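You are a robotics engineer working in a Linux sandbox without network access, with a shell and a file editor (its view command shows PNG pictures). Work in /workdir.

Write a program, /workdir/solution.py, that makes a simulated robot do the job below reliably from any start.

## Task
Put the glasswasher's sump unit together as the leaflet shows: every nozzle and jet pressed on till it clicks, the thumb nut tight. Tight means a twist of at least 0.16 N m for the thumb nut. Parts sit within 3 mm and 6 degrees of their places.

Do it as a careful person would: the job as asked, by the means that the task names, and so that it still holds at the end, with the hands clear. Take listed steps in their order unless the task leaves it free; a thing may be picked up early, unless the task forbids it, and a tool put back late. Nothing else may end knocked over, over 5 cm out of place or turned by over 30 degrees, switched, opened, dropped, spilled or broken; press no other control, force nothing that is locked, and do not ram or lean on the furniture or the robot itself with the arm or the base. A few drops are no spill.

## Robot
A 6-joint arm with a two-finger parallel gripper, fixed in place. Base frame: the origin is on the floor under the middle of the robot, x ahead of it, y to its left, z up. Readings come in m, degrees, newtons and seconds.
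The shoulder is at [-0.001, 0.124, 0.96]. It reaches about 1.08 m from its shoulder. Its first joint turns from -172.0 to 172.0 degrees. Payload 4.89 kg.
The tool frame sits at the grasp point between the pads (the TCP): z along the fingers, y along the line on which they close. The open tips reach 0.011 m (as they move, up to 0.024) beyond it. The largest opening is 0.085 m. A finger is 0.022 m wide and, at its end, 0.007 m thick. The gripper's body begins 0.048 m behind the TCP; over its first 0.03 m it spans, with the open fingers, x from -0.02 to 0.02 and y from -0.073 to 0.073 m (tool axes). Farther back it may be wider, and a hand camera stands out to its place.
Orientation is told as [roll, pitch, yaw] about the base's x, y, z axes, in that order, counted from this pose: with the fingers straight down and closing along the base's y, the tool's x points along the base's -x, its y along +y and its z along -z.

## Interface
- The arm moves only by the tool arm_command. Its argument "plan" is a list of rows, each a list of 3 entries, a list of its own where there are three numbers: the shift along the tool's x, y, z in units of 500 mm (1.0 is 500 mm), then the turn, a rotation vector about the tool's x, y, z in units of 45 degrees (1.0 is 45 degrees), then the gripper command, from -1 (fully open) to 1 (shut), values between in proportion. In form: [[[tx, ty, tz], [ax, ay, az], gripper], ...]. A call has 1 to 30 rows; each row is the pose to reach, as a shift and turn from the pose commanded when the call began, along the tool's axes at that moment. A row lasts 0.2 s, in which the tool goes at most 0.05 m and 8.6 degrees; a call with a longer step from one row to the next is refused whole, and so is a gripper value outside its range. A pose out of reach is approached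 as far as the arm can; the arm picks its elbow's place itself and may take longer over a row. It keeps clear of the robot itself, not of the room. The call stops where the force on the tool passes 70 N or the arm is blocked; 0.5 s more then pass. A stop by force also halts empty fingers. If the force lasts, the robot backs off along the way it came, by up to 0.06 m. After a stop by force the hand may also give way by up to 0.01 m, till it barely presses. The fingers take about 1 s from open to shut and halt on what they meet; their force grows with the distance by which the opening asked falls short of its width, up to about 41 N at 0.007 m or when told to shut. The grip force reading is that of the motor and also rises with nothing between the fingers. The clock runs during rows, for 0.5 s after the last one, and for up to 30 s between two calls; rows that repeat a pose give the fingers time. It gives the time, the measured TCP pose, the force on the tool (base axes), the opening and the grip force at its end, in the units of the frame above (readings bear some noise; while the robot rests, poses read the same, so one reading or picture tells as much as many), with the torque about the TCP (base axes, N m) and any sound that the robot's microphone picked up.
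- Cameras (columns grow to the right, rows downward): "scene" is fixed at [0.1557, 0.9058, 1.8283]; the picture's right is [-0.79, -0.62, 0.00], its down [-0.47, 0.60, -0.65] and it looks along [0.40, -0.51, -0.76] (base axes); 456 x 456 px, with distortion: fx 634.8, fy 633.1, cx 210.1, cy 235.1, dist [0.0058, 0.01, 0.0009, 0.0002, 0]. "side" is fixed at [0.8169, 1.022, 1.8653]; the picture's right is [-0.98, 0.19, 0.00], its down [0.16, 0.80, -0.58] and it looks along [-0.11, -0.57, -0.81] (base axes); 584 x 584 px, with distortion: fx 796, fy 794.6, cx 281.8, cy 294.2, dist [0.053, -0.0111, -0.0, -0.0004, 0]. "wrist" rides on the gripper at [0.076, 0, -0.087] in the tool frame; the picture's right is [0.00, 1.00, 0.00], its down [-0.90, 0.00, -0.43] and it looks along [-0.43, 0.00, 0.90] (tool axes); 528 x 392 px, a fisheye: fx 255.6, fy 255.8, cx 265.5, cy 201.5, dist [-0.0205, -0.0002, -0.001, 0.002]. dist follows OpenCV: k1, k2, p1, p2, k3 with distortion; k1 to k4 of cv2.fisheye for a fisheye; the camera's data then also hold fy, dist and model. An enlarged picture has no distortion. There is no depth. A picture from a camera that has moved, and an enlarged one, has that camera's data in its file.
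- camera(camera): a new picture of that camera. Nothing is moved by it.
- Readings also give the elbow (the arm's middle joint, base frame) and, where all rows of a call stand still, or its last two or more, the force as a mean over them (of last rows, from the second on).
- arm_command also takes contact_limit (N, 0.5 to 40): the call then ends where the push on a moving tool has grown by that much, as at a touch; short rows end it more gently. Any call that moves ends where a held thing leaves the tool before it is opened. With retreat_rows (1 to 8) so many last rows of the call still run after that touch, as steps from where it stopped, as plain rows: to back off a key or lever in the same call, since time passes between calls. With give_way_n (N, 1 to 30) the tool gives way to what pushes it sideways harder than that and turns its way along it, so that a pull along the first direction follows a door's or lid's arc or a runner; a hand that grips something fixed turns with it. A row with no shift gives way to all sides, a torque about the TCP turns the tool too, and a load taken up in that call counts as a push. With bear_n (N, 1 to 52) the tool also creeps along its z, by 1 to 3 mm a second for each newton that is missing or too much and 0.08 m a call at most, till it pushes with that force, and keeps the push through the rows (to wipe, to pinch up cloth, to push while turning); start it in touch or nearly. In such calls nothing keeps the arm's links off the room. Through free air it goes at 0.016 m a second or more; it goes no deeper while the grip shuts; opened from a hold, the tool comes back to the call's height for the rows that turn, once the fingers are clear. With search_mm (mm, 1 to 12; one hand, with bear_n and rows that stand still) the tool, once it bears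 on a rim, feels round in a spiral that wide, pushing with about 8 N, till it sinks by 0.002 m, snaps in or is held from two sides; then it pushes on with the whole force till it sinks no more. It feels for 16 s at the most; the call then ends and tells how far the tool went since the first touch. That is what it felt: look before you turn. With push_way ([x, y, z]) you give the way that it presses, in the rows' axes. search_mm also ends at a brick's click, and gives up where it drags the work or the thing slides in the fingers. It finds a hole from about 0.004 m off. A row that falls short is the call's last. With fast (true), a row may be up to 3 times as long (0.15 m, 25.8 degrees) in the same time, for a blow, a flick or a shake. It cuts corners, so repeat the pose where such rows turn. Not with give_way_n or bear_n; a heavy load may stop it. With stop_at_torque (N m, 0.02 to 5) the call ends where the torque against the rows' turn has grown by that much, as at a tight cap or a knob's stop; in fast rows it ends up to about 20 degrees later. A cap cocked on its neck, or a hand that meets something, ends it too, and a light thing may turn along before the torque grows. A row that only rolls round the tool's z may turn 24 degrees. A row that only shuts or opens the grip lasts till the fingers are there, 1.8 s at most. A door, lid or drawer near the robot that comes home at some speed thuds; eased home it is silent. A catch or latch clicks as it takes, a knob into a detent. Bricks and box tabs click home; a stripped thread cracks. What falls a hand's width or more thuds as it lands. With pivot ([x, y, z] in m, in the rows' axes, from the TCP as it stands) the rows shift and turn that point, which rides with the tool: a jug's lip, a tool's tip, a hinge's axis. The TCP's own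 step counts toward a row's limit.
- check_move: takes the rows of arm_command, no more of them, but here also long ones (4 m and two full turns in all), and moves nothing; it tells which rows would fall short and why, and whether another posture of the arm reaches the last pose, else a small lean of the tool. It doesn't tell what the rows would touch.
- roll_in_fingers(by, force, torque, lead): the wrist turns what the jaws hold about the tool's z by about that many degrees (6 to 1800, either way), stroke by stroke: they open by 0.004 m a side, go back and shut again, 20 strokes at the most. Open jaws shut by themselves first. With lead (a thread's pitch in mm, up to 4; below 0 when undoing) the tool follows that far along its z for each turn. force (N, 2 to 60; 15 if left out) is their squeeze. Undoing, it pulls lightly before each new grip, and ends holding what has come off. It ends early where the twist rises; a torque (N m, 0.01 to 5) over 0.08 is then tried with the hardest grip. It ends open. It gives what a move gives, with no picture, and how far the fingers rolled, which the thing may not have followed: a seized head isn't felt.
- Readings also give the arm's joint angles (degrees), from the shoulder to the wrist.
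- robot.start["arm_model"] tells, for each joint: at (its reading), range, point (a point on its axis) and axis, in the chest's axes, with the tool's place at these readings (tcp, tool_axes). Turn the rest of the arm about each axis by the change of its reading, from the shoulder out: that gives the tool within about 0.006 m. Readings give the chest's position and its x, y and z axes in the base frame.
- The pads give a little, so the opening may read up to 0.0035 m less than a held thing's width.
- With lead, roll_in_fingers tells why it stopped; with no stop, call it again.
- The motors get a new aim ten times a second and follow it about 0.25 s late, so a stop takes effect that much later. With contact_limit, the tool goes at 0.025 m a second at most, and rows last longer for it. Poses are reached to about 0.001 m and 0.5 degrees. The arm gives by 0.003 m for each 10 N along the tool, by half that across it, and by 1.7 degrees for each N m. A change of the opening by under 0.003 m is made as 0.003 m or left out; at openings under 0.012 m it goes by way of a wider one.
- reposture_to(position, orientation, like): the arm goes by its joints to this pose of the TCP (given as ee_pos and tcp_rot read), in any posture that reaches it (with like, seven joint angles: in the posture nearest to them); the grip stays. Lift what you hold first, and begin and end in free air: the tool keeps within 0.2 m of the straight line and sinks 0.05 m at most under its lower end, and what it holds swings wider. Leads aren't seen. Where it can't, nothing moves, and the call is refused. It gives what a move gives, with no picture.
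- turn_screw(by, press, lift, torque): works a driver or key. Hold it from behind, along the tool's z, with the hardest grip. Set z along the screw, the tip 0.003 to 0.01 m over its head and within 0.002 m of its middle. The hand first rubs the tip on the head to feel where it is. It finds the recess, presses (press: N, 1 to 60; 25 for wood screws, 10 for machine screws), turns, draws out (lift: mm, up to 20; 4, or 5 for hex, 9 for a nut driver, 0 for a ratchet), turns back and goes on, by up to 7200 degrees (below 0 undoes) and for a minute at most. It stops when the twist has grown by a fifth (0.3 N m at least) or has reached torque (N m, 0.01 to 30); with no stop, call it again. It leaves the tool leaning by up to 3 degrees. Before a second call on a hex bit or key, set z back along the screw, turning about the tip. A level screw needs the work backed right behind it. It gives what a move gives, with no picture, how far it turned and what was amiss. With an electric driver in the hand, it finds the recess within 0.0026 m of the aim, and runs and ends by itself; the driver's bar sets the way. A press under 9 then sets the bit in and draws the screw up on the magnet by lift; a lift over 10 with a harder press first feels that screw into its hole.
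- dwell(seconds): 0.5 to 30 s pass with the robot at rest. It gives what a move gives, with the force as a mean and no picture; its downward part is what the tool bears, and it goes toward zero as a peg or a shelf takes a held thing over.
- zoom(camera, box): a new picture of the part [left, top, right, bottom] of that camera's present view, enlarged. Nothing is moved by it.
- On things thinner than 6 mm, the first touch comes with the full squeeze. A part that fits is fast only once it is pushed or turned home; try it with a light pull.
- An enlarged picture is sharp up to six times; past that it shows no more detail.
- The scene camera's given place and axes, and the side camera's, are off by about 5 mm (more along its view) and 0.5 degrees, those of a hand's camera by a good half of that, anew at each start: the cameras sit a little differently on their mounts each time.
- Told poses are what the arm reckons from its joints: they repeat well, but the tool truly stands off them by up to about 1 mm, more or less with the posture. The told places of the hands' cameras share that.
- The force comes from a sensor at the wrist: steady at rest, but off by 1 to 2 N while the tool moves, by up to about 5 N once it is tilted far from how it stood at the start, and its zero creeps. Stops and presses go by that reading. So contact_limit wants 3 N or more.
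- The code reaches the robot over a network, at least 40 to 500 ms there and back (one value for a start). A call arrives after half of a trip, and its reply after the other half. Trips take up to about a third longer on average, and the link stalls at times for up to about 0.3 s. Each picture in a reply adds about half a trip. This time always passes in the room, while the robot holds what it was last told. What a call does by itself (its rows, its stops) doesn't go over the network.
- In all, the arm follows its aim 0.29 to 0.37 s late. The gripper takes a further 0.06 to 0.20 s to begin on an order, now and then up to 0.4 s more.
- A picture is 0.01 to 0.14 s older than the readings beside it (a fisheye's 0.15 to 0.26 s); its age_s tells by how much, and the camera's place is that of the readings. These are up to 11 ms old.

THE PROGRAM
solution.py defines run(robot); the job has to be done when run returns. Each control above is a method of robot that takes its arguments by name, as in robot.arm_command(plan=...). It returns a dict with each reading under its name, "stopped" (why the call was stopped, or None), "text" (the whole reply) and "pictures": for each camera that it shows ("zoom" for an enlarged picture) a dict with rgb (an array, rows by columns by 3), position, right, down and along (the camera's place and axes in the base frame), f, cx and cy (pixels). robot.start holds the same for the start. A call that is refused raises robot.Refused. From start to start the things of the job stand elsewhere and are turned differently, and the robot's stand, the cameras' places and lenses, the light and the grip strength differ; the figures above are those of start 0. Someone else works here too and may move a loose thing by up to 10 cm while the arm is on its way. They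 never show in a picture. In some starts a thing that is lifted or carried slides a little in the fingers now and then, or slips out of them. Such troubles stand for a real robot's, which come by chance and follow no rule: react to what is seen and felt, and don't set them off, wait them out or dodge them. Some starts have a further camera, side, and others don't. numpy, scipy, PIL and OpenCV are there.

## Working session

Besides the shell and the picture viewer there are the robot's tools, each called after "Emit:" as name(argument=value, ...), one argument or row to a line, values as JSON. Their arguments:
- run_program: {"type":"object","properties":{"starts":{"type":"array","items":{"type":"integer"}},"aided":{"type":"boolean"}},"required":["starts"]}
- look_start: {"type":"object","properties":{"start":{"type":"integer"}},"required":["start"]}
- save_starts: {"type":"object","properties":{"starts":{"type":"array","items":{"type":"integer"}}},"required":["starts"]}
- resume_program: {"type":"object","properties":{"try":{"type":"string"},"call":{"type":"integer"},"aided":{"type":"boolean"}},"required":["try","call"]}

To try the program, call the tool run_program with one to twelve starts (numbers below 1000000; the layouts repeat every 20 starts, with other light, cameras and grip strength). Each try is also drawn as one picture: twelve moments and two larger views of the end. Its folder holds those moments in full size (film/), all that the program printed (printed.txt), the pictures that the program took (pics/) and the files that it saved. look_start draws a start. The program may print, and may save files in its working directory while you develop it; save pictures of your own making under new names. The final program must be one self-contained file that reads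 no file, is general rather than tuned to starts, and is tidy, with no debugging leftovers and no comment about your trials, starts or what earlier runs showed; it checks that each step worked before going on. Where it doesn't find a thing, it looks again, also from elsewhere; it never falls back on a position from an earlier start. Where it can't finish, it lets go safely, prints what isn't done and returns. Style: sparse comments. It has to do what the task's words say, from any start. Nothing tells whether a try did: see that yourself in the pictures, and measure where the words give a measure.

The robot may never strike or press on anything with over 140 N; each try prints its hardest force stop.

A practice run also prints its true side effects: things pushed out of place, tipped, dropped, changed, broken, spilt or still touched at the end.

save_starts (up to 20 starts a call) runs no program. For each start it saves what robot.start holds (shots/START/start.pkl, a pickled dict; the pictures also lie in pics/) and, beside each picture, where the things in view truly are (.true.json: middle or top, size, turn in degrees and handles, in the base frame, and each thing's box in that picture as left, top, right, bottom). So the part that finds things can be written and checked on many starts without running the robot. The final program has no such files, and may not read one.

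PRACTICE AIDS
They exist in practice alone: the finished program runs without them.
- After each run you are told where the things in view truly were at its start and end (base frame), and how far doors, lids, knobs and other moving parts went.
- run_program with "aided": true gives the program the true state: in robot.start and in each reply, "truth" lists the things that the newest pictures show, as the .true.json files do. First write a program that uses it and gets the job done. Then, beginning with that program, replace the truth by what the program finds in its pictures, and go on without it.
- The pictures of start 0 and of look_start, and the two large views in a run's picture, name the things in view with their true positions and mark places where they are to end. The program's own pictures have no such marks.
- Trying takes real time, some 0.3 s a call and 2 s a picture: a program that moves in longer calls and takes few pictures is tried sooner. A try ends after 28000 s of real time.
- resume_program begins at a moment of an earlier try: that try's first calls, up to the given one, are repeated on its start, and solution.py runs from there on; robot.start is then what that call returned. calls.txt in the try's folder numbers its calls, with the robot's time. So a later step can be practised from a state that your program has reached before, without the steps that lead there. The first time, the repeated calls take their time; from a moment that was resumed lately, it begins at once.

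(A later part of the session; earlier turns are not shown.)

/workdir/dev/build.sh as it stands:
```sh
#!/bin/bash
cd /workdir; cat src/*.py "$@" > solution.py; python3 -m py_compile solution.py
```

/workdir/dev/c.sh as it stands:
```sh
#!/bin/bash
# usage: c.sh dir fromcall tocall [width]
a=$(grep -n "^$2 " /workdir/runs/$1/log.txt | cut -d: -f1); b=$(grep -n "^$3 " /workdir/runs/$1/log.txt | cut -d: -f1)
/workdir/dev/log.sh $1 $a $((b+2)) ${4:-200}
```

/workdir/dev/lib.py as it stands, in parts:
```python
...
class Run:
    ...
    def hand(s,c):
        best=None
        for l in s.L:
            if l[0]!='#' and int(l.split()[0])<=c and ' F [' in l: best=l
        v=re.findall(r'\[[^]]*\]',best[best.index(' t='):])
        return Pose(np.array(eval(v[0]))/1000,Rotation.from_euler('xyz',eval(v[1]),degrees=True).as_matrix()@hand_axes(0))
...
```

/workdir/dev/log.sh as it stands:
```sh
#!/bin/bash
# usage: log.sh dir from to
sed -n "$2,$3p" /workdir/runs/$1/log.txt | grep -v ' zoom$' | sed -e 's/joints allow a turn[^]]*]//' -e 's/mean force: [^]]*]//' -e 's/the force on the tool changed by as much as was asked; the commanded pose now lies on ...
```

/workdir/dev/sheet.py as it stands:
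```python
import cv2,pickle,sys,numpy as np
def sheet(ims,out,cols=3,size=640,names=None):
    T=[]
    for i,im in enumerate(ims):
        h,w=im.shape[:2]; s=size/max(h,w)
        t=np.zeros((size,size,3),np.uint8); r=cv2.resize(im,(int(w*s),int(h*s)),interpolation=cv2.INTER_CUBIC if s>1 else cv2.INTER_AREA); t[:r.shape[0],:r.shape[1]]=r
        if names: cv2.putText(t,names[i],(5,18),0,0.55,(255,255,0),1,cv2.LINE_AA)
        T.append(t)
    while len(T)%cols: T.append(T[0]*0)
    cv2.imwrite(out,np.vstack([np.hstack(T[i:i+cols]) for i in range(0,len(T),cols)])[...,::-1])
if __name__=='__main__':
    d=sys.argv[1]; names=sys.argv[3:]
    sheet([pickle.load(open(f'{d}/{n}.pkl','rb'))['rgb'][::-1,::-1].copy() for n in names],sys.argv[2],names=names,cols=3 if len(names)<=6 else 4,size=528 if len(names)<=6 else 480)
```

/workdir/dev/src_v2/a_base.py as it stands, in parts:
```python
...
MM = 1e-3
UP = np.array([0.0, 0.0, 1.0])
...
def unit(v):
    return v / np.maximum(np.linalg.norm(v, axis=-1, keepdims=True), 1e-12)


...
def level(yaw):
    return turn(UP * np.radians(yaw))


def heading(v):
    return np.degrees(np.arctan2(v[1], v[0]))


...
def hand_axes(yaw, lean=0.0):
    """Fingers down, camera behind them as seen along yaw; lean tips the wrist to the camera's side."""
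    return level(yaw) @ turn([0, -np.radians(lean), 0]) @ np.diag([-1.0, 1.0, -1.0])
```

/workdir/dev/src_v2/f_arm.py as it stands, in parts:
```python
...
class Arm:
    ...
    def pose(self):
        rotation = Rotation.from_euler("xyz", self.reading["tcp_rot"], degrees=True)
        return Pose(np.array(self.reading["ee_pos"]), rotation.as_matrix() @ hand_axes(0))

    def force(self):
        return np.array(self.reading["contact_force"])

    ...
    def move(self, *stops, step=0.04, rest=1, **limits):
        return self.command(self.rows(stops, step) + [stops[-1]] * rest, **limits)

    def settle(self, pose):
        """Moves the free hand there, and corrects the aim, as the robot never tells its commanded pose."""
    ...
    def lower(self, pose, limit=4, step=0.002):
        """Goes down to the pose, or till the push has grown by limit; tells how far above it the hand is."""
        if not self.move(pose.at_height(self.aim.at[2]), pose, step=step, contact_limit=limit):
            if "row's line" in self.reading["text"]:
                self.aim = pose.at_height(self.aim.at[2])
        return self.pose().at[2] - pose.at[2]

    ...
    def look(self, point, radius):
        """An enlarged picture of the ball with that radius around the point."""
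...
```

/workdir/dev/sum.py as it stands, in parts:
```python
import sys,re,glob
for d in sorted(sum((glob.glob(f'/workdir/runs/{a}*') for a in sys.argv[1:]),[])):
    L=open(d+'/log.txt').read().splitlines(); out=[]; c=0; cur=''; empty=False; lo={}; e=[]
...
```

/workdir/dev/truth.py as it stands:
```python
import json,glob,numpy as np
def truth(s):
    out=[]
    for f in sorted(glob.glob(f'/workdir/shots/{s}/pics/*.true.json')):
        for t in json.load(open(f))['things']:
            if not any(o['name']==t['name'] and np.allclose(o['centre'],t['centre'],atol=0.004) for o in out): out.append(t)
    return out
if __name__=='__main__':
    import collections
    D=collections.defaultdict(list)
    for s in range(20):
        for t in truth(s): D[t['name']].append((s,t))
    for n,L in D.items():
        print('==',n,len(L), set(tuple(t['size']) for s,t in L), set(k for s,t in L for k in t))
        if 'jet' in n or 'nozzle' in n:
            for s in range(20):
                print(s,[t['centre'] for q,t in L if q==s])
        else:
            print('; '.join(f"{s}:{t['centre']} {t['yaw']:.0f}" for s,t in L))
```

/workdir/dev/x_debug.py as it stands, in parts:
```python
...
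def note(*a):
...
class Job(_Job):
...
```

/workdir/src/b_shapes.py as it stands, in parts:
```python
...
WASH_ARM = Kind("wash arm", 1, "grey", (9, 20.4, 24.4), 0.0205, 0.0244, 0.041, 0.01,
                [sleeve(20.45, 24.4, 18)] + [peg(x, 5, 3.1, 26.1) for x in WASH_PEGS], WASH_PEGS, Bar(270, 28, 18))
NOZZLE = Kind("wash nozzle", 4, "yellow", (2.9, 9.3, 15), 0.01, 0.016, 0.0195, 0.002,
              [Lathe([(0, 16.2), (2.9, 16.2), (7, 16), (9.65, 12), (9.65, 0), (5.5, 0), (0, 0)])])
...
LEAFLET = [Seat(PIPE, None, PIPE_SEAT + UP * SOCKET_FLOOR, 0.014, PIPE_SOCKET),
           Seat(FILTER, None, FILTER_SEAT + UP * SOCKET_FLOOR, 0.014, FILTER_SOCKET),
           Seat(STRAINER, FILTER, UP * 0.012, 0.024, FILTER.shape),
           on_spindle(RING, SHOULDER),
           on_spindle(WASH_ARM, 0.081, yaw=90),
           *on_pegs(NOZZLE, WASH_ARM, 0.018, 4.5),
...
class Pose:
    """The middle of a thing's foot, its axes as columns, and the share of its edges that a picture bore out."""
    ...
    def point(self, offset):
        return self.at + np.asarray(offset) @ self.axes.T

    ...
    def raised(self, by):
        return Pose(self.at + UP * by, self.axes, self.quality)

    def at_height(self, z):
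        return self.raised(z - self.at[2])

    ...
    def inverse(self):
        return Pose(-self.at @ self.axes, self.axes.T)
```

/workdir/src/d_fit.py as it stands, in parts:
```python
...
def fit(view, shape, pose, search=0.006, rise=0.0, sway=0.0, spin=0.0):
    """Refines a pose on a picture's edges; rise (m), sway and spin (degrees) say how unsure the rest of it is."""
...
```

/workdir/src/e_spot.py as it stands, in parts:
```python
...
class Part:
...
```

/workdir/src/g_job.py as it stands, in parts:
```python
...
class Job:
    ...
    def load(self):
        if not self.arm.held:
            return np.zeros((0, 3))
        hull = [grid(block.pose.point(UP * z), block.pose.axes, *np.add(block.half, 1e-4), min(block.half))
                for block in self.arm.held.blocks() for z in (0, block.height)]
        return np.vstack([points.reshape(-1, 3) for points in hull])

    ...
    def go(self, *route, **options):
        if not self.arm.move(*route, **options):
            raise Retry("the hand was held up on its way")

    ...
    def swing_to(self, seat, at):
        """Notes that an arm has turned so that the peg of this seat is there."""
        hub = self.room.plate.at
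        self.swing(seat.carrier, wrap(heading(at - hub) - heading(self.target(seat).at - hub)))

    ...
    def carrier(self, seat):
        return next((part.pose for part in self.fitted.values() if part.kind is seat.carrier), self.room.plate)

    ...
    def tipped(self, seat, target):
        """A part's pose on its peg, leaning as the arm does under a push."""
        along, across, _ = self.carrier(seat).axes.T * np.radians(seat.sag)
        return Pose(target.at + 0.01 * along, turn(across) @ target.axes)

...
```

```bash
cd /workdir && dev/c.sh 031_start66 180 197 170; echo; dev/c.sh 031_start64 260 275 170; echo; dev/c.sh 031_start68 226 240 170
```

```text
180 mv 6 t=319 [621.2 36.1 871.3] [0.0 0.1 -89.6] F [0.1 0.2 0.6] M [-0.03 0.01 -0.01] w=19.6 | 
# held q=0.76 at=[0.3 -0.1 26.8] d=[-0.1 -0.1 -0.0] r=[0.0 0.2 0.0]
182 mv 3 t=321 [621.5 33.8 858.8] [0.1 4.1 -89.5] F [0.4 0.1 0.4] M [-0.02 0.05 0.0] w=19.6 | 
183 mv 12 lim=4 t=324 [621.4 33.6 846.4] [0.0 4.6 -90.1] F [-0.4 0.4 2.2] M [-0.05 -0.06 0.0] w=19.6 |  stopped in row 12: TOUCH
# left 0.6
184 mv 2 t=326 [621.8 33.7 844.6] [0.3 4.6 -90.0] F [0.1 1.9 12.4] M [0.01 0.01 0.01] w=19.6 | 
185 mv 1 t=326 [621.6 33.5 843.8] [0.6 4.8 -90.0] F [0.2 3.1 18.1] M [0.1 -0.06 0.01] w=19.6 | 
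186 mv 1 t=328 [621.9 33.7 843.3] [0.7 4.8 -89.9] F [-0.4 3.8 23.9] M [0.11 -0.07 0.03] w=19.6 | 
187 mv 1 t=328 [621.6 33.3 842.4] [0.8 4.9 -89.8] F [-0.3 7.4 28.8] M [0.15 -0.07 0.05] w=20.1 | 
188 mv 1 t=329 [621.7 32.9 840.3] [0.9 4.9 -89.8] F [-0.7 6.5 29.3] M [0.17 -0.13 0.06] w=19.6 | 
189 mv 1 t=330 [621.4 32.7 838.7] [1.2 4.9 -89.8] F [1.0 6.0 32.3] M [0.18 -0.2 0.04] w=19.6 | 
190 mv 1 t=331 [621.5 32.7 838.2] [1.4 5.0 -89.7] F [0.6 6.5 38.1] M [0.2 -0.26 0.06] w=19.6 | 
191 mv 1 t=332 [621.3 32.6 837.4] [1.7 5.0 -89.7] F [0.8 7.8 44.3] M [0.23 -0.4 0.06] w=19.6 | 
192 mv 1 t=333 [621.3 32.6 837.0] [2.0 5.0 -89.7] F [0.1 5.6 50.0] M [0.2 -0.45 0.07] w=19.6 | 
193 mv 1 t=334 [621.3 32.7 836.6] [2.1 5.0 -89.7] F [-2.3 6.3 56.0] M [0.23 -0.49 0.06] w=19.6 | 
194 mv 4 t=336 [622.7 32.7 841.2] [0.4 4.7 -90.0] F [-1.2 1.4 12.2] M [0.09 -0.17 0.0] w=19.6 | 
# clicked 0 5.2
195 mv 6 t=338 [621.7 35.4 849.8] [0.0 0.2 -90.0] F [0.3 0.1 0.0] M [-0.01 0.03 -0.03] w=19.6 | 
# held q=0.76 at=[1.2 0.2 23.4] d=[0.9 0.3 -3.3] r=[-1.0 1.1 -0.1]
# depth -0.6
197 mv 11 t=341 [621.6 35.2 869.7] [0.0 0.2 -90.0] F [0.3 0.2 0.0] M [-0.03 0.03 -0.04] w=19.6 | 
# RETRY the wash nozzle missed its peg
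198 mv 4 t=343 [621.7 35.3 899.8] [0.0 0.2 -90.0] F [-0.1 0.1 0.0] M [-0.03 -0.03 -0.04] w=19.6 | 

# held q=0.76 at=[0.4 0.0 25.4] d=[0.3 0.0 -0.6] r=[-0.3 0.4 0.0]
261 mv 3 t=498 [555.3 224.2 856.6] [-0.3 -5.0 -91.2] F [-0.2 -0.1 -0.6] M [0.02 -0.04 0.01] w=19.6 | 
262 mv 12 lim=4 t=502 [555.2 224.7 845.7] [-0.3 -5.0 -91.2] F [0.6 -0.1 1.4] M [0.0 0.08 -0.01] w=19.6 |  stopped in row 12: TOUCH
# left 1.4
263 mv 2 t=503 [555.4 224.8 843.7] [-0.2 -4.8 -91.2] F [-0.2 1.0 12.7] M [0.05 0.16 -0.01] w=19.6 | 
264 mv 1 t=504 [555.5 225.0 843.2] [-0.1 -5.0 -91.3] F [0.1 -1.7 18.0] M [-0.07 0.14 -0.02] w=19.6 | 
265 mv 1 t=505 [555.4 225.0 842.3] [0.1 -5.0 -91.3] F [0.7 -0.1 24.3] M [-0.1 0.17 -0.01] w=19.6 | 
266 mv 1 t=506 [555.3 225.2 841.6] [0.0 -5.0 -91.3] F [-0.6 -0.5 28.6] M [-0.07 0.2 -0.07] w=19.6 | 
267 mv 1 t=507 [555.3 225.3 838.8] [-0.1 -4.9 -91.3] F [-0.9 2.4 29.7] M [-0.13 0.24 -0.05] w=19.6 | 
268 mv 1 t=509 [555.0 225.3 838.4] [0.0 -4.9 -91.2] F [0.1 3.9 34.8] M [-0.13 0.32 -0.01] w=19.6 | 
269 mv 1 t=510 [555.0 225.3 837.7] [0.0 -4.9 -91.3] F [-0.8 3.3 41.2] M [-0.1 0.36 -0.04] w=19.6 | 
270 mv 1 t=511 [555.3 225.3 837.3] [0.0 -4.9 -91.3] F [-1.1 3.0 45.7] M [-0.12 0.45 -0.07] w=19.6 | 
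271 mv 1 t=512 [555.1 225.4 836.8] [0.0 -4.8 -91.2] F [-0.9 4.5 53.0] M [-0.14 0.5 -0.04] w=19.6 | 
272 mv 3 t=513 [555.6 225.5 840.6] [-0.2 -4.9 -91.3] F [0.0 -0.5 10.9] M [-0.03 0.12 -0.05] w=19.6 | 
# clicked 0 6.4
273 mv 6 t=516 [555.7 223.3 849.2] [-0.1 -0.5 -91.3] F [0.3 0.1 -0.7] M [-0.01 0.05 -0.01] w=19.6 | 
# held q=0.74 at=[-0.1 -0.0 22.8] d=[-0.5 -0.1 -2.6] r=[0.8 -1.4 -0.0]
# depth -1.0
275 mv 11 t=520 [554.7 222.6 868.8] [-0.1 -0.5 -91.3] F [0.2 0.7 -0.5] M [-0.08 0.04 -0.03] w=19.6 | 
# RETRY the wash nozzle missed its peg
276 mv 4 t=522 [555.3 222.8 899.0] [-0.1 -0.5 -91.3] F [-0.2 0.5 -0.5] M [-0.07 -0.03 -0.01] w=19.6 | 

226 mv 2 t=382 [768.6 -319.9 844.1] [-0.6 4.6 45.4] F [-0.8 -1.5 11.0] M [0.07 0.04 -0.01] w=19.6 | 
227 mv 1 t=382 [768.5 -319.8 843.4] [-0.7 4.6 45.4] F [-0.8 -1.2 15.4] M [0.05 0.1 0.0] w=19.6 | 
228 mv 1 t=383 [768.3 -319.3 842.7] [-0.8 4.5 45.4] F [-0.4 -0.8 20.4] M [0.11 0.04 0.01] w=19.6 | 
229 mv 1 t=384 [768.4 -319.3 842.2] [-0.9 4.5 45.4] F [-0.2 -1.4 24.8] M [0.15 0.1 0.01] w=19.6 | 
230 mv 1 t=385 [768.8 -319.5 841.3] [-0.9 4.5 45.4] F [-0.2 -1.3 29.3] M [0.17 0.12 -0.03] w=19.9 | 
231 mv 1 t=386 [768.3 -318.4 839.3] [-0.8 4.7 45.4] F [-0.2 -1.9 30.4] M [0.15 0.26 0.01] w=19.6 | 
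232 mv 1 t=387 [768.6 -318.6 838.8] [-0.8 4.7 45.4] F [-0.3 -1.2 35.2] M [0.14 0.36 -0.01] w=19.6 | 
233 mv 1 t=388 [768.4 -318.6 838.6] [-0.9 4.6 45.4] F [0.6 -0.8 38.9] M [0.17 0.4 0.0] w=19.6 | 
234 mv 1 t=389 [768.6 -318.8 838.3] [-0.9 4.6 45.4] F [2.2 -0.2 45.3] M [0.24 0.42 0.01] w=19.6 | 
235 mv 1 t=390 [768.4 -318.7 838.0] [-0.9 4.5 45.4] F [2.5 1.4 50.3] M [0.31 0.45 -0.04] w=19.6 | 
236 mv 1 t=390 [768.8 -319.0 837.7] [-0.9 4.6 45.4] F [2.7 1.4 55.6] M [0.36 0.6 -0.05] w=19.6 | 
237 mv 4 t=392 [769.7 -319.6 841.9] [-0.5 4.5 45.4] F [-0.1 -1.4 8.7] M [0.18 0.07 -0.03] w=19.6 | 
# clicked 0 7.4
238 mv 6 t=394 [767.2 -322.0 851.1] [-0.4 -0.1 45.4] F [0.3 -0.8 0.4] M [0.12 0.04 -0.02] w=19.6 | 
# held q=0.70 at=[1.0 0.2 24.0] d=[0.2 -0.1 -2.1] r=[-2.2 -0.1 0.0]
# depth -1.6
240 mv 11 t=398 [767.5 -321.7 870.3] [-0.4 -0.1 45.4] F [-0.1 -0.5 -0.4] M [0.08 -0.01 -0.03] w=19.6 | 
# RETRY the wash nozzle missed its peg
241 mv 4 t=399 [767.2 -321.7 900.5] [-0.4 -0.1 45.4] F [-0.4 -0.4 0.1] M [0.06 -0.08 -0.02] w=19.6 | 
```

```bash
cd /workdir && for s in 60 63 64 66 67 68; do echo == $s; awk '/^[0-9]/{c=$1; for(i=1;i<=NF;i++) if($i ~ /^t=/) t=$i} /^# (----)/{cur=$4} /^# (seat|depth|clicked|swing)/{ if (cur=="nozzle"||cur=="jet") print c,t,cur,$0}' runs/031_start$s/log.txt | sed -e 's/at=[^]]*]//' -e 's/ r=.*//' -e 's/# //' -e 's/, / /g' | awk '{printf "%s", $0; if ($4=="clicked") printf "\n"; else printf " | "}'; done
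```

```text
== 60
132 t=260 nozzle seat q=0.86  d=[0.0 0.4 0.0] | 145 t=280 nozzle clicked 0 5.9
147 t=282 nozzle depth 2.0 | 188 t=366 nozzle seat q=0.87  d=[0.2 0.6 0.0] | 196 t=378 nozzle clicked 1 0.8
211 t=406 nozzle seat q=0.87  d=[-0.9 -0.5 0.0] | 222 t=423 nozzle clicked 1 -1.5
237 t=450 nozzle seat q=0.90  d=[1.1 0.5 0.0] | 252 t=472 nozzle clicked 0 -1.0
254 t=474 nozzle depth -0.8 | 274 t=516 nozzle seat q=0.83  d=[-4.4 0.5 0.0] | 282 t=530 nozzle clicked 1 0.7
315 t=597 nozzle seat q=0.86  d=[0.5 -0.7 0.0] | 324 t=612 nozzle clicked 1 0.2
435 t=991 jet seat q=0.91  d=[0.5 -0.4 0.0] | 442 t=1003 jet clicked 1 0.3
457 t=1029 jet seat q=0.93  d=[0.3 -1.0 0.0] | 468 t=1046 jet clicked 1 -1.5
486 t=1075 jet seat q=0.90  d=[0.4 -0.7 0.0] | 495 t=1090 jet clicked 1 -2.1
525 t=1147 jet seat q=0.92  d=[-0.1 -1.4 0.0] | 535 t=1163 jet clicked 1 -2.2
544 t=1175 jet swing q=0.76  d=[-1.1 -0.2 -0.0] | 544 t=1175 jet swing q=0.83  d=[0.2 -0.5 -0.0] | == 63
129 t=254 nozzle seat q=0.95  d=[0.1 0.5 0.0] | 139 t=269 nozzle clicked 1 -0.7
169 t=328 nozzle seat q=0.90  d=[-1.0 0.4 0.0] | 179 t=343 nozzle clicked 1 0.3
194 t=370 nozzle seat q=0.85  d=[0.6 -0.1 0.0] | 204 t=386 nozzle clicked 1 -0.2
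219 t=414 nozzle seat q=0.85  d=[0.4 -0.1 0.0] | 229 t=429 nozzle clicked 1 0.4
321 t=763 jet seat q=0.93  d=[0.3 -0.6 0.0] | 328 t=775 jet clicked 1 -0.1
343 t=799 jet seat q=0.94  d=[0.5 -0.3 0.0] | 352 t=813 jet clicked 1 -0.4
385 t=872 jet seat q=0.90  d=[0.3 -0.9 0.0] | 394 t=886 jet clicked 0 -3.6
396 t=888 jet depth 1.5 | 415 t=926 jet seat q=0.90  d=[-0.6 -0.3 0.0] | 423 t=940 jet clicked 1 -1.1
454 t=996 jet seat q=0.95  d=[-0.6 -0.7 0.0] | 464 t=1012 jet clicked 1 -1.4
473 t=1024 jet swing q=0.90  d=[-1.0 -0.4 -0.0] | 473 t=1024 jet swing q=0.87  d=[-0.7 -0.4 -0.0] | == 64
141 t=280 nozzle seat q=0.86  d=[-0.7 0.6 0.0] | 151 t=296 nozzle clicked 1 0.3
166 t=322 nozzle seat q=0.80  d=[-0.2 0.3 0.0] | 186 t=366 nozzle seat q=0.76  d=[0.1 0.5 0.0] | 197 t=383 nozzle clicked 1 0.6
214 t=413 nozzle seat q=0.91  d=[-0.0 0.3 0.0] | 225 t=430 nozzle clicked 1 0.5
258 t=493 nozzle seat q=0.84  d=[0.6 -0.2 0.0] | 272 t=513 nozzle clicked 0 6.4
274 t=516 nozzle depth -1.0 | 293 t=559 nozzle seat q=0.85  d=[-4.4 -0.4 0.0] | 302 t=574 nozzle clicked 1 0.0
415 t=949 jet seat q=0.92  d=[0.2 0.1 0.0] | 423 t=962 jet clicked 0 2.3
425 t=964 jet depth 0.1 | 445 t=1004 jet seat q=0.92  d=[0.6 0.2 0.0] | 453 t=1018 jet clicked 1 0.3
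468 t=1043 jet seat q=0.94  d=[0.3 0.7 0.0] | 476 t=1056 jet clicked 1 -0.2
506 t=1113 jet seat q=0.91  d=[-0.1 -1.9 0.0] | 516 t=1129 jet clicked 1 -1.8
546 t=1185 jet seat q=0.90  d=[0.2 -0.2 0.0] | 555 t=1200 jet clicked 1 -1.7
564 t=1212 jet swing q=0.85  d=[-0.7 -0.3 -0.0] | 564 t=1212 jet swing q=0.89  d=[0.1 -0.7 -0.0] | == 66
131 t=244 nozzle seat q=0.85  d=[-0.0 0.4 0.0] | 140 t=256 nozzle clicked 1 -0.2
155 t=281 nozzle seat q=0.94  d=[0.3 -0.3 0.0] | 164 t=293 nozzle clicked 1 0.1
179 t=317 nozzle seat q=0.87  d=[-0.7 -0.2 0.0] | 194 t=336 nozzle clicked 0 5.2
196 t=338 nozzle depth -0.6 | 216 t=376 nozzle seat q=0.89  d=[6.4 0.8 0.0] | 225 t=389 nozzle clicked 1 -0.5
258 t=448 nozzle seat q=0.85  d=[0.1 -0.5 0.0] | 269 t=463 nozzle clicked 1 -1.6
382 t=816 jet seat q=0.92  d=[0.5 0.5 0.0] | 393 t=831 jet clicked 1 -0.3
417 t=875 jet seat q=0.92  d=[0.5 -0.0 0.0] | 424 t=885 jet clicked 1 -0.6
454 t=936 jet seat q=0.94  d=[0.6 -0.8 0.0] | 462 t=948 jet clicked 1 -1.7
492 t=1000 jet seat q=0.92  d=[0.7 0.3 0.0] | 500 t=1012 jet clicked 1 -1.6
509 t=1023 jet swing q=0.80  d=[-0.0 -0.1 -0.0] | 509 t=1023 jet swing q=0.84  d=[1.1 -0.5 -0.0] | == 67
142 t=270 nozzle seat q=0.85  d=[0.3 0.5 0.0] | 151 t=283 nozzle clicked 1 0.0
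166 t=311 nozzle seat q=0.92  d=[0.2 -0.7 0.0] | 176 t=324 nozzle clicked 1 -1.2
191 t=350 nozzle seat q=0.83  d=[0.9 -0.5 0.0] | 202 t=365 nozzle clicked 0 3.9
204 t=367 nozzle depth 0.8 | 223 t=406 nozzle seat q=0.88  d=[-3.4 0.9 0.0] | 236 t=424 nozzle clicked 0 8.0
238 t=426 nozzle depth -0.7 | 242 t=433 nozzle seat q=0.87  d=[11.1 1.2 0.0] | 262 t=470 nozzle seat q=0.89  d=[-0.2 0.7 0.0] | 282 t=507 nozzle seat q=0.83  d=[-0.2 0.5 0.0] | 290 t=519 nozzle clicked 1 -0.0
320 t=577 nozzle seat q=0.94  d=[-0.4 -0.1 0.0] | 330 t=591 nozzle clicked 0 4.8
332 t=593 nozzle depth 1.1 | 336 t=601 nozzle seat q=0.85  d=[9.6 -1.3 0.0] | 356 t=627 nozzle clicked 0 -64.4
358 t=629 nozzle depth 72.5 | 402 t=726 nozzle seat q=0.20  d=[11.7 2.0 -0.0] | == 68
135 t=237 nozzle seat q=0.84  d=[1.0 -0.0 0.0] | 142 t=246 nozzle clicked 1 -0.0
158 t=271 nozzle seat q=0.89  d=[-1.0 0.5 0.0] | 168 t=284 nozzle clicked 1 0.1
183 t=309 nozzle seat q=0.87  d=[0.2 0.3 0.0] | 191 t=320 nozzle clicked 1 0.9
221 t=373 nozzle seat q=0.88  d=[-0.6 -0.4 0.0] | 237 t=392 nozzle clicked 0 7.4
239 t=394 nozzle depth -1.6 | 243 t=401 nozzle seat q=0.95  d=[-8.1 6.4 0.0] | 256 t=416 nozzle clicked 0 -0.2
258 t=418 nozzle depth 6.7 | 270 t=437 nozzle clicked 1 0.5
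397 t=818 jet seat q=0.91  d=[0.1 1.0 0.0] | 407 t=832 jet clicked 0 -1.4
409 t=833 jet depth 5.2 | 428 t=868 jet seat q=0.93  d=[-0.1 -0.1 0.0] | 439 t=883 jet clicked 1 -0.3
454 t=904 jet seat q=0.87  d=[0.1 0.0 0.0] | 461 t=914 jet clicked 1 -0.5
476 t=935 jet seat q=0.87  d=[-0.1 -0.3 0.0] | 486 t=948 jet clicked 1 -0.6
```

```bash
cd /workdir && for b in 019 020 021 025 027 029 030 031; do echo -n "$b: "; for d in runs/${b}_*; do awk '/^# (----)/{cur=$4} /^# clicked/{printf "%s%s", substr(cur,1,1), ($3>0?"":"!")}' $d/log.txt; echo -n " "; done; echo; done; diff dev/src_v2/g_job.py src/g_job.py | grep -n -i -A12 "squared" | head -60; diff dev/src_v2/f_arm.py src/f_arm.py
```

```text
019:  
020:  
021: nnnn!  nnnnjjjj nn!nnnjj nnnnjjjj nnn 
025: nnnnjjjj nnn!n!n!n!n!nn!n!njjjj nnn!nnjjjj nnn!n!nn!n!n!njjjj 
027: nnnn!njjjj nnnnjjjj nnnnjjjj nnnnjjjj nnnnjjjj nnnnjjjj 
029:  nnnnjjj     
030:   nnnn!  nnnn nnnn 
031: n!nnn!nnjjjj nnn nnnnjjjj nnnnjjj!jj nnnn!nj!jjjj nnnnjjjj nnn!nnjjjj nnn!n!nn!n! nnnn!n!nj!jjj nnnnjjjj 
```

```bash
cd /workdir && dev/c.sh 031_start67 190 239 150 | cut -d' ' -f1,3-
```

```text
190 12 t=350 [616.6 -31.5 893.7] [-0.1 -0.1 -89.6] F [-0.5 -0.3 -0.1] M [0.05 -0.08 -0.01] w=19.6 | 
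# q=0.83 at=[617.6 133.1 800.4] d=[0.9 -0.5 0.0] r=[-0.0 0.0 0.0]
192 6 t=352 [617.2 18.3 869.4] [-0.1 -0.1 -89.6] F [-0.4 0.0 0.5] M [0.01 -0.06 0.01] w=19.6 | 
# q=0.73 at=[-0.3 0.1 25.8] d=[-0.4 0.1 -0.5] r=[0.1 -0.1 0.0]
194 3 t=354 [617.1 16.1 856.5] [-0.1 4.4 -89.9] F [-0.4 -0.3 -0.3] M [0.04 -0.07 0.0] w=19.6 | 
195 2 t=356 [618.0 16.8 856.4] [-0.1 4.3 -89.9] F [-0.2 0.2 0.0] M [-0.04 -0.05 0.0] w=19.6 | 
196 12 lim=4 t=359 [617.8 16.2 845.0] [-0.1 4.3 -89.9] F [-0.3 0.2 1.8] M [-0.01 -0.06 0.0] w=19.6 |  stopped in row 12: TOUCH
# 0.9
197 2 t=360 [618.2 16.1 843.1] [0.1 4.4 -89.9] F [-1.3 2.9 14.6] M [0.05 -0.04 -0.02] w=19.6 | 
198 1 t=361 [618.2 16.0 842.6] [0.1 4.3 -89.9] F [-0.6 1.0 20.2] M [0.04 0.06 0.0] w=19.6 | 
199 1 t=362 [617.9 15.8 841.8] [0.2 4.5 -89.9] F [-0.5 3.1 24.4] M [0.08 0.05 -0.02] w=19.6 | 
200 1 t=363 [617.7 15.5 840.5] [0.2 4.5 -89.8] F [-0.8 3.3 28.9] M [0.11 0.12 0.04] w=19.6 | 
201 1 t=364 [617.0 15.0 837.3] [0.2 4.4 -89.8] F [-0.6 0.0 27.0] M [0.14 0.1 0.04] w=19.6 | 
202 2 t=365 [618.0 15.0 838.9] [0.0 4.2 -89.9] F [-0.3 -1.2 5.8] M [-0.08 -0.02 0.01] w=19.6 | 
# 0 3.9
203 5 t=367 [617.7 18.4 847.0] [-0.1 0.0 -89.9] F [-0.7 -0.5 0.4] M [0.05 -0.1 -0.01] w=19.6 | 
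# q=0.58 at=[-0.7 0.1 22.5] d=[-0.4 -0.0 -3.3] r=[0.5 -0.9 -0.1]
# 0.8
205 11 t=371 [617.8 18.4 867.2] [-0.1 0.1 -89.9] F [-0.6 0.0 -0.2] M [0.01 -0.08 -0.01] w=19.6 | 
# the wash nozzle missed its peg
206 4 t=373 [617.7 18.5 897.6] [-0.1 0.1 -89.9] F [-0.5 -0.1 -0.3] M [0.0 -0.07 0.0] w=19.6 | 
# down 0 1 13.8
207 11 t=376 [556.1 -111.3 773.6] [0.1 0.1 -104.9] F [-0.4 0.3 0.9] M [-0.05 -0.06 0.0] w=19.6 | 
208 2 t=377 [555.5 -110.8 760.6] [0.1 0.1 -104.9] F [-0.1 0.5 0.7] M [-0.08 -0.02 0.01] w=19.6 | 
209 15 lim=3 t=380 [555.7 -110.8 749.8] [0.1 0.1 -104.9] F [0.0 -0.3 1.0] M [0.03 -0.02 0.0] w=19.6 |  stopped in row 10: TOUCH
210 1 t=382 [555.7 -110.8 749.8] [0.1 0.1 -104.9] F [-0.3 0.1 0.7] M [-0.02 -0.04 0.01] w=24.0 |  
211 1 t=383 [555.7 -110.8 749.8] [0.1 0.1 -104.9] F [-0.3 -0.3 1.1] M [0.04 -0.06 0.01] w=32.0 |  
212 3 t=384 [555.8 -110.8 809.7] [0.1 0.1 -104.9] F [0.3 0.2 0.2] M [-0.03 0.03 -0.02] w=32.0 | 
# wash nozzle
213 20 t=389 [631.2 -108.7 992.0] [0.1 0.1 1.6] F [-0.5 -0.1 0.1] M [0.0 -0.07 -0.01] w=85.3 | 
# wash nozzle 1.82 q=0.97 at=[555.9 -109.5 725.7] d=[-0.2 0.1 -7.7] r=[0.3 -0.3 -0.0]
# 0 [0.0 0.0 26.0] 38.6
216 16 t=396 [555.8 -109.8 796.3] [0.2 -0.1 -60.1] F [-1.0 0.2 0.9] M [-0.02 -0.14 0.01] w=34.0 | 
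# q=0.76 at=[556.0 -109.7 725.8] d=[0.1 -0.2 0.1] r=[-0.0 0.0 0.0]
218 4 t=398 [556.1 -110.2 772.2] [0.2 -0.1 -60.1] F [-0.2 0.3 0.6] M [-0.05 -0.02 0.01] w=34.0 | 
219 8 lim=4 t=401 [556.1 -109.7 752.4] [0.2 -0.1 -60.1] F [-0.6 -0.1 1.3] M [0.0 -0.08 0.0] w=34.0 | 
220 1 t=402 [556.1 -109.7 752.4] [0.2 -0.1 -60.1] F [-0.3 0.0 1.0] M [0.0 -0.04 0.01] w=19.6 |  
221 3 t=404 [556.0 -109.7 792.1] [0.2 -0.1 -60.1] F [-0.4 -0.1 0.6] M [0.02 -0.05 -0.01] w=19.6 | 
# 18.1
222 8 t=406 [618.2 -31.4 895.5] [-0.5 -0.2 -89.6] F [-0.6 0.6 0.5] M [-0.1 -0.1 0.0] w=19.6 | 
# q=0.88 at=[613.3 134.5 800.4] d=[-3.4 0.9 0.0] r=[-0.0 0.0 -0.0]
224 6 t=408 [613.8 19.6 871.6] [-0.2 0.0 -89.6] F [-0.7 -0.3 0.2] M [0.04 -0.11 0.01] w=19.6 | 
# q=0.67 at=[-0.2 0.1 24.6] d=[-0.3 0.1 -2.0] r=[0.7 -2.0 0.0]
226 3 t=411 [613.9 16.4 855.5] [0.6 6.4 -89.5] F [-0.4 -0.1 1.1] M [-0.02 -0.07 -0.01] w=19.6 | 
227 12 lim=4 t=414 [613.9 17.1 843.1] [0.7 6.4 -89.5] F [-0.7 0.5 4.1] M [-0.06 -0.09 0.02] w=19.6 | 
# 0.2
228 2 t=415 [614.6 16.9 841.0] [1.1 6.6 -89.4] F [-0.8 3.3 15.3] M [0.01 -0.15 0.05] w=19.6 | 
229 1 t=416 [614.2 16.8 840.4] [1.4 6.6 -89.3] F [-0.7 3.6 20.2] M [0.07 -0.25 0.05] w=19.6 | 
230 1 t=417 [614.5 16.6 839.9] [1.6 6.6 -89.2] F [-0.7 4.1 27.4] M [0.09 -0.23 0.07] w=19.6 | 
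231 1 t=418 [614.2 16.7 838.7] [1.8 6.7 -89.2] F [-0.8 6.0 30.4] M [0.11 -0.29 0.08] w=19.6 | 
232 1 t=419 [614.1 16.8 837.9] [2.0 6.8 -89.1] F [-1.6 6.4 37.0] M [0.14 -0.37 0.1] w=19.6 | 
233 1 t=420 [613.9 16.7 837.5] [2.3 6.9 -89.0] F [-2.0 7.9 41.8] M [0.25 -0.49 0.11] w=19.6 | 
234 1 t=421 [614.3 16.3 837.1] [2.6 6.9 -88.9] F [-2.3 8.5 49.1] M [0.26 -0.51 0.14] w=19.6 | 
235 1 t=422 [613.8 16.3 836.8] [2.9 6.9 -89.0] F [-2.1 8.6 53.5] M [0.27 -0.68 0.09] w=19.6 | 
236 3 t=424 [614.5 16.6 841.4] [1.0 6.4 -89.4] F [-1.1 0.8 10.9] M [-0.02 -0.18 0.01] w=19.6 | 
# 0 8.0
237 6 t=426 [614.0 18.5 850.7] [0.5 1.6 -89.5] F [-0.7 0.4 -0.2] M [-0.08 -0.11 -0.01] w=19.6 | 
# q=0.64 at=[0.1 -0.3 23.9] d=[0.2 -0.4 -0.7] r=[-0.7 -1.0 -0.0]
# -0.7
239 11 t=429 [613.7 18.8 870.4] [0.5 1.6 -89.5] F [-0.8 0.5 -0.3] M [-0.09 -0.1 0.0] w=19.6 | 
# the wash nozzle missed its peg
240 4 t=431 [613.6 19.0 901.1] [0.5 1.6 -89.5] F [-0.3 0.1 0.3] M [-0.03 -0.06 -0.01] w=19.6 | 
```

```bash
cd /workdir && cat > dev/t_press.py <<'EOF'
from lib import *
import sys
for d in sorted(sum((glob.glob(f'/workdir/runs/{a}*') for a in sys.argv[2:]),[])):
    L=open(d+'/log.txt').read().splitlines(); cur=None
    for i,l in enumerate(L):
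        if l.startswith('# ----'): cur=l.split()[-1]
        if l.startswith('# held') and cur==sys.argv[1] and any(x.startswith('# left') for x in L[i+1:i+7]):
            h=np.array(eval(re.findall(r'\[[^]]*\]',l)[0])); out=[]; M0=None
            seat=[x for x in L[:i] if x.startswith('# seat')][-1]; hub=np.array(eval(re.findall(r'\[[^]]*\]',seat)[0]))
            for m in L[i+1:]:
                if m.startswith('# clicked'): res=m.split()[2]; break
                if m[0]=='#' or ' F [' not in m: continue
                v=[np.array(eval(x)) for x in re.findall(r'\[[^]]*\]',m[m.index(' t='):])[:4]]
                ax=Rotation.from_euler('xyz',v[1],degrees=True).as_matrix()@hand_axes(0); foot=v[0]+ax@h
                rad=unit((foot-hub)*[1,1,0]); tan=np.cross(UP,rad)
                if 'contact_limit' not in m and not out: M0=v[3]; F0=v[2]; continue
                F=v[2]-F0; M=v[3]-M0-np.cross(ax@h/1000,F)
                out.append((foot[2]-hub[2],F[2],np.hypot(*(foot-hub)[:2]),M@rad/max(F[2],5)*1000,F@rad))
            print(d[-11:-8],d[-2:],L[i-1].split()[0],res,f'r{out[0][2]:.1f}',' '.join(f'{z:.1f}@{f:.0f}' for z,f,r,t,fr in out[:5]),'lat',' '.join(f'{t:.0f}' for z,f,r,t,fr in out[1:4]),'Fr',' '.join(f'{fr:.0f}' for z,f,r,t,fr in out[1:4]))
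EOF
cd dev; python3 t_press.py nozzle 025 027 031 | grep " r11"
```

```text
025 40 241 1 r116.2 18.4@2 16.5@13 16.1@18 15.4@23 14.7@28 lat 7 4 2 Fr -2 -0 -1
025 40 293 1 r115.7 17.5@3 15.0@12 14.1@15 12.5@19 11.7@23 lat 4 1 2 Fr 1 -1 -1
025 42 224 0 r116.3 18.5@1 16.7@13 16.2@18 15.2@24 14.3@28 lat 7 3 5 Fr -1 -0 -1
025 42 261 0 r115.8 19.3@2 17.3@13 16.3@18 15.3@23 14.5@27 lat -11 -5 -7 Fr -1 -2 -1
025 42 284 0 r115.7 19.5@2 17.5@13 16.7@18 16.2@23 15.6@30 lat -15 -16 -15 Fr -1 -2 -2
025 42 318 0 r115.9 20.1@1 17.8@12 16.9@18 16.2@22 15.0@27 lat 1 3 -3 Fr -2 -2 -1
025 42 354 0 r116.5 19.0@1 17.3@13 16.5@18 15.6@24 14.6@29 lat 5 3 4 Fr -2 0 -1
025 42 389 1 r116.7 17.9@3 15.3@13 13.5@16 12.3@21 8.4@19 lat -6 -4 -2 Fr 0 2 0
025 42 433 0 r115.4 19.3@2 17.5@13 17.0@18 16.1@23 15.2@28 lat -6 -7 -5 Fr -0 -1 -1
025 42 466 0 r116.3 19.5@2 17.7@13 17.1@18 16.2@23 15.5@28 lat 8 8 5 Fr 1 -1 1
025 42 500 1 r116.5 18.5@2 15.9@11 14.6@15 12.8@18 8.7@17 lat 2 1 -4 Fr 2 2 3
025 46 208 0 r116.1 18.2@2 15.8@11 14.8@16 13.9@22 12.5@25 lat -4 0 -3 Fr -0 -0 -0
025 46 267 1 r115.1 18.0@3 15.3@12 14.6@17 12.9@19 12.1@24 lat 0 -0 0 Fr -2 -2 -5
025 49 244 0 r116.1 19.3@2 17.6@12 17.0@18 16.4@23 15.5@27 lat -1 -8 -6 Fr 0 0 -1
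025 49 276 0 r116.1 19.7@1 18.0@12 16.8@16 15.9@21 15.4@25 lat -12 -13 -14 Fr 1 1 -1
025 49 312 1 r117.1 19.4@1 16.6@10 14.7@20 13.2@23 12.1@28 lat 1 -0 -2 Fr 2 1 1
025 49 366 0 r115.4 19.2@2 17.4@11 16.9@17 16.2@22 15.6@26 lat -17 -7 -7 Fr 1 -0 -2
025 49 399 0 r116.4 19.1@2 17.8@13 16.7@18 16.2@22 15.6@28 lat 0 6 4 Fr 1 2 -1
025 49 433 0 r116.3 19.3@2 17.8@13 17.0@19 16.4@23 15.7@27 lat 10 10 8 Fr 1 1 2
025 49 468 1 r116.8 19.1@1 15.9@8 12.6@17 9.2@15 10.3@3 lat -13 -5 -6 Fr 2 1 1
027 47 194 1 r115.7 21.2@0 16.5@4 14.4@14 12.7@19 11.5@23 lat 5 3 2 Fr 3 1 -0
027 47 235 0 r115.5 19.2@1 17.2@12 16.7@17 15.7@23 15.0@27 lat -7 -5 -3 Fr -0 -1 -0
027 47 272 1 r116.4 19.2@1 15.9@8 13.0@16 9.1@14 10.3@3 lat 6 2 0 Fr 3 4 4
027 50 197 1 r115.4 18.2@1 15.7@10 15.1@14 13.6@18 12.4@22 lat -1 3 -0 Fr -1 -2 -2
027 50 239 1 r115.4 18.0@3 15.4@12 13.9@15 12.7@21 8.7@18 lat -3 -0 -1 Fr 1 -0 -0
027 51 204 1 r116.1 18.6@0 15.0@9 12.3@16 8.5@14 9.8@2 lat 6 2 -6 Fr 2 2 -2
027 51 246 1 r115.4 23.0@0 18.0@4 14.7@12 13.1@16 12.2@20 lat 13 5 -1 Fr 3 3 3
027 52 197 1 r115.6 18.6@1 15.7@11 14.9@16 13.5@19 12.2@24 lat 8 3 1 Fr 0 -0 -0
027 52 237 1 r116.1 19.6@1 16.7@8 14.6@19 12.9@22 12.2@26 lat -5 -2 3 Fr 4 5 4
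027 53 186 1 r115.9 19.0@1 16.3@9 13.3@19 12.3@25 7.9@21 lat 4 1 1 Fr 1 -1 -0
027 53 228 1 r116.2 19.2@1 15.9@9 13.3@19 12.3@25 8.3@22 lat 6 0 0 Fr 1 2 3
027 54 190 1 r115.7 17.7@3 15.1@12 14.2@17 12.8@20 11.9@24 lat 6 1 -2 Fr 2 0 0
027 54 214 1 r116.0 18.7@2 15.6@9 14.3@18 12.7@22 12.1@26 lat 15 2 3 Fr 1 1 0
031 60 239 0 r115.1 19.4@1 17.6@11 17.2@17 16.5@22 16.0@27 lat -12 -10 -8 Fr -2 -0 -2
031 60 276 1 r116.1 19.5@1 16.0@9 13.1@16 9.4@16 10.8@3 lat -2 -3 -5 Fr 2 -1 -2
031 60 317 1 r115.9 20.1@0 16.7@6 13.3@13 9.4@12 10.6@2 lat 9 -1 3 Fr 3 3 2
031 61 200 1 r115.3 18.3@1 15.7@10 14.1@14 10.5@13 11.6@3 lat 2 2 -1 Fr -1 -2 -1
031 62 206 1 r115.7 18.0@1 14.5@10 9.4@14 10.6@3 lat -3 -4 6 Fr -1 -2 -4
031 62 245 1 r115.9 19.0@1 15.8@9 9.6@13 10.8@4 lat 2 6 -8 Fr 2 2 -2
031 63 196 1 r115.8 18.2@2 15.6@11 14.6@16 13.1@19 12.3@23 lat 3 1 2 Fr -1 -1 -1
031 63 221 1 r115.4 19.6@1 16.5@9 14.4@18 12.8@22 12.2@26 lat 3 1 -1 Fr 4 1 2
031 64 216 1 r115.8 19.7@0 16.0@9 12.8@19 9.1@16 10.4@5 lat -5 3 -5 Fr 2 -0 0
031 64 260 0 r115.3 19.4@2 17.4@13 16.9@19 16.0@25 15.3@29 lat 15 10 9 Fr 1 -2 0
031 64 295 1 r116.3 18.6@1 15.9@10 13.1@21 12.4@25 7.9@23 lat 13 5 4 Fr 1 2 2
031 65 233 1 r115.9 17.8@3 14.8@12 14.1@18 12.6@20 11.8@24 lat -15 -9 2 Fr 1 1 0
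031 65 276 1 r115.8 21.0@0 16.6@5 14.3@15 12.7@18 11.6@23 lat 3 -1 0 Fr 3 2 3
031 66 181 0 r115.0 18.6@2 16.8@12 16.0@18 15.5@24 14.6@28 lat 4 6 6 Fr -2 -3 -4
031 66 218 1 r115.8 19.0@1 15.5@9 12.6@19 11.7@24 7.4@22 lat 3 -3 0 Fr -1 1 -0
031 66 260 1 r116.0 18.6@0 15.6@9 14.0@20 12.3@22 11.4@28 lat -5 -1 0 Fr 1 1 1
031 67 193 0 r115.3 18.8@2 17.0@15 16.5@20 15.7@24 14.4@29 lat 1 -5 -4 Fr -3 -1 -3
031 67 225 0 r114.9 18.2@3 16.1@14 15.5@19 15.1@26 13.9@29 lat 6 9 6 Fr -3 -4 -4
031 67 284 1 r115.8 19.6@0 16.1@8 12.8@16 8.8@14 10.0@4 lat 3 3 2 Fr 2 1 0
031 67 322 0 r115.2 18.6@1 17.0@12 16.2@17 15.4@22 14.4@27 lat -9 -8 -6 Fr -1 -1 -1
031 67 338 0 r115.2 16.8@1 9.8@0 2.7@-0 -4.2@-0 -11.1@0 lat -4 23 19 Fr 0 -0 0
031 68 185 1 r115.7 18.0@3 15.5@12 14.1@14 9.9@14 10.9@3 lat -6 -9 -10 Fr 1 0 -1
031 68 223 0 r114.9 19.1@2 17.6@10 16.9@15 16.2@20 15.7@24 lat 7 7 5 Fr -1 -1 -1
031 68 245 0 r116.3 21.5@0 17.4@5 15.1@14 14.2@17 13.5@18 lat 1 4 1 Fr 4 5 3
031 69 216 1 r115.9 19.0@1 15.8@8 13.3@18 12.3@22 8.4@20 lat -7 -3 -4 Fr -0 -1 -1
031 69 258 1 r115.0 22.7@0 17.8@3 14.9@12 13.0@15 9.6@14 lat 1 2 -7 Fr 2 2 2
```

```bash
cd /workdir && grep "^# mount" runs/031_start66/log.txt; dev/c.sh 031_start66 177 181 170; python3 -c "
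import json,glob
d=json.load(open(glob.glob('/workdir/shots/6/pics/*wrist*.true.json')[0])); print(str(d)[:700])"; ls dev/x_*; grep -n "^17[789] " runs/031_start66/calls.txt | cut -c1-100
```

```text
# mount [0.0019541048529011134, 0.0013120133956383902, 0.0003323331538537095, 0.004877947867009357, -0.005566391159424183, -0.0024820729690080328] cpu 60
177 mv 3 t=315 [586.5 -81.4 792.2] [0.0 0.1 -80.0] F [0.5 0.1 0.1] M [-0.03 0.06 -0.03] w=19.6 | 
# room 18.3
178 mv 6 t=317 [622.0 -13.3 896.0] [0.0 0.1 -89.6] F [0.2 -0.1 0.5] M [0.0 0.0 -0.02] w=19.6 | 
# seat q=0.87 at=[620.6 151.0 801.1] d=[-0.7 -0.2 0.0] r=[-0.0 0.0 0.0]
180 mv 6 t=319 [621.2 36.1 871.3] [0.0 0.1 -89.6] F [0.1 0.2 0.6] M [-0.03 0.01 -0.01] w=19.6 | 
# held q=0.76 at=[0.3 -0.1 26.8] d=[-0.1 -0.1 -0.0] r=[0.0 0.2 0.0]
182 mv 3 t=321 [621.5 33.8 858.8] [0.1 4.1 -89.5] F [0.4 0.1 0.4] M [-0.02 0.05 0.0] w=19.6 | 
{'time_s': 0.0, 'things': [{'name': 'sump plate', 'centre': [0.621, 0.151, 0.799], 'size': [0.28, 0.21, 0.158], 'yaw': -90.0, 'tilt': 0, 'foot_top_z': [0.72, 0.878], 'box': [338, 109, 483, 231]}, {'name': 'fine filter', 'centre': [0.725, -0.094, 0.744], 'size': [0.05, 0.05, 0.036], 'yaw': -90.0, 'tilt': 0, 'foot_top_z': [0.726, 0.762], 'box': [269, 216, 300, 250]}, {'name': 'scrap strainer', 'centre': [0.862, -0.217, 0.74], 'size': [0.05, 0.05, 0.04], 'yaw': -150.0, 'tilt': 0, 'foot_top_z': [0.72, 0.76], 'box': [208, 274, 234, 297]}, {'name': 'overflow pipe', 'centre': [0.719, -0.232, 0.751], 'size': [0.032, 0.032, 0.05], 'yaw': -90.0, 'tilt': 0, 'foot_top_z': [0.726, 0.776], 'box': [192, 21
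dev/x_debug.py
dev/x_drop.py
dev/x_e.py
dev/x_empty.py
dev/x_mini.py
dev/x_pos.py
dev/x_probe.py
dev/x_survey.py
dev/x_tumble.py
177:177 314.7 s arm_command
178:178 316.7 s arm_command
179:179 316.8 s zoom
```

```bash
cd /workdir && cat > dev/x_peg.py <<'EOF'
def _run(robot):
    job = Job(robot); arm = job.arm
    arm.mount = np.array(MOUNT); arm.opening = 0
    arm.held = Part(NOZZLE, Pose(np.array(HELD) * MM, hand_axes(0).T))
    seat = [s for s in LEAFLET if s.kind is NOZZLE][2]
    hub = np.array(HUB) * MM
    class Rm: pass
    job.room = Rm(); job.room.plate = Pose(hub - UP * 0.081, np.eye(3))
    job.fitted[LEAFLET[4]] = Part(WASH_ARM, Pose(hub, level(90)))
    def tr():
        r = robot.camera(camera="scene"); T = r["truth"]; T = T["things"] if isinstance(T, dict) else T
        return [(t["name"][5:8], np.round((np.array(t["centre"]) - hub) * 1000).astype(int).tolist(), t["tilt"], t["yaw"] if "arm" in t["name"] else "") for t in T if t["name"].startswith("wash") and t["centre"][2] > 0.8]
    def aim():
        target = job.target(seat); axes = hand_axes(heading(target.axes[:, 0]) + 180)
        home = Pose(target.at - axes @ arm.held.pose.at, axes)
        job.go(arm.aim.at_height(home.at[2] + 0.05), Pose(home.at + level(heading(axes[:, 1]) - 90) @ [0.05, 0, 0.05], axes))
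        view = arm.look(target.point(UP * seat.mouth), 0.03); carrier = job.carrier(seat)
        seen = fit(view, seat.guide, carrier, 0.02, rise=0.0003); note("seat", seen, carrier)
        at = seen.at_height(carrier.at[2]).point(seat.offset); job.swing_to(seat, at)
        return Pose(at, hand_axes(heading(job.target(seat).axes[:, 0]) + 180) @ arm.held.pose.axes), (at - target.at) @ target.axes * 1000
    trials(job, arm, seat, aim, tr)
EOF
cat > dev/x_e.py <<'EOF'
MOUNT=[0.0019541048529011134, 0.0013120133956383902, 0.0003323331538537095, 0.004877947867009357, -0.005566391159424183, -0.0024820729690080328]
HELD=[0.3,-0.1,26.8]; HUB=[621.3,151.2,801.1]
def trials(job, arm, seat, aim, tr):
    grip = arm.held.pose.inverse()
    for k, (rad, lat, mode) in enumerate([(0, 0, "c"), (0, 0, "s"), (-1, 0, "c"), (1, 0, "c"), (2, 0, "c"), (-2, 0, "c"), (1, 1, "c"), (1, -1, "c"), (1, 2, "c"), (1, -2, "c"), (3, 0, "c")]):
        target, d = aim(); print("   swung", d.round(1).tolist())
        out = -job.carrier(seat).axes[:, 0]
        home = Pose(target.at + (rad * out + lat * np.cross(UP, out)) * MM, job.tipped(seat, target).axes) @ grip
        job.go(home.raised(0.026)); arm.settle(home.raised(0.013))
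        if mode == "s":
            for z in np.arange(0.009, -0.002, -0.0015):
                job.go(home.raised(z), step=0.0015); arm.look(target.at, 0.03); print(round(z * 1000, 1), tr())
        else:
            arm.lower(home.raised(-0.0015), 4, 0.0015)
        z0, f0 = (arm.pose().at[2] - home.at[2]) * 1000, arm.force()[2]
        arm.move(arm.aim.raised(-0.006), step=0.004); arm.look(target.at, 0.03)
        print(k, rad, lat, mode, f"{z0:.1f}@{f0:.0f} {(arm.pose().at[2] - home.at[2]) * 1000:.1f}@{arm.force()[2]:.0f}", ((arm.pose().at - home.at) * 1000).round(1)[:2], tr()[:3], end="")
        job.go(home.raised(0.014), step=0.002)
    print("   swung", aim()[1].round(1).tolist())
EOF
dev/build.sh dev/x_debug.py dev/x_peg.py dev/x_e.py
```

```text
(no output)
```

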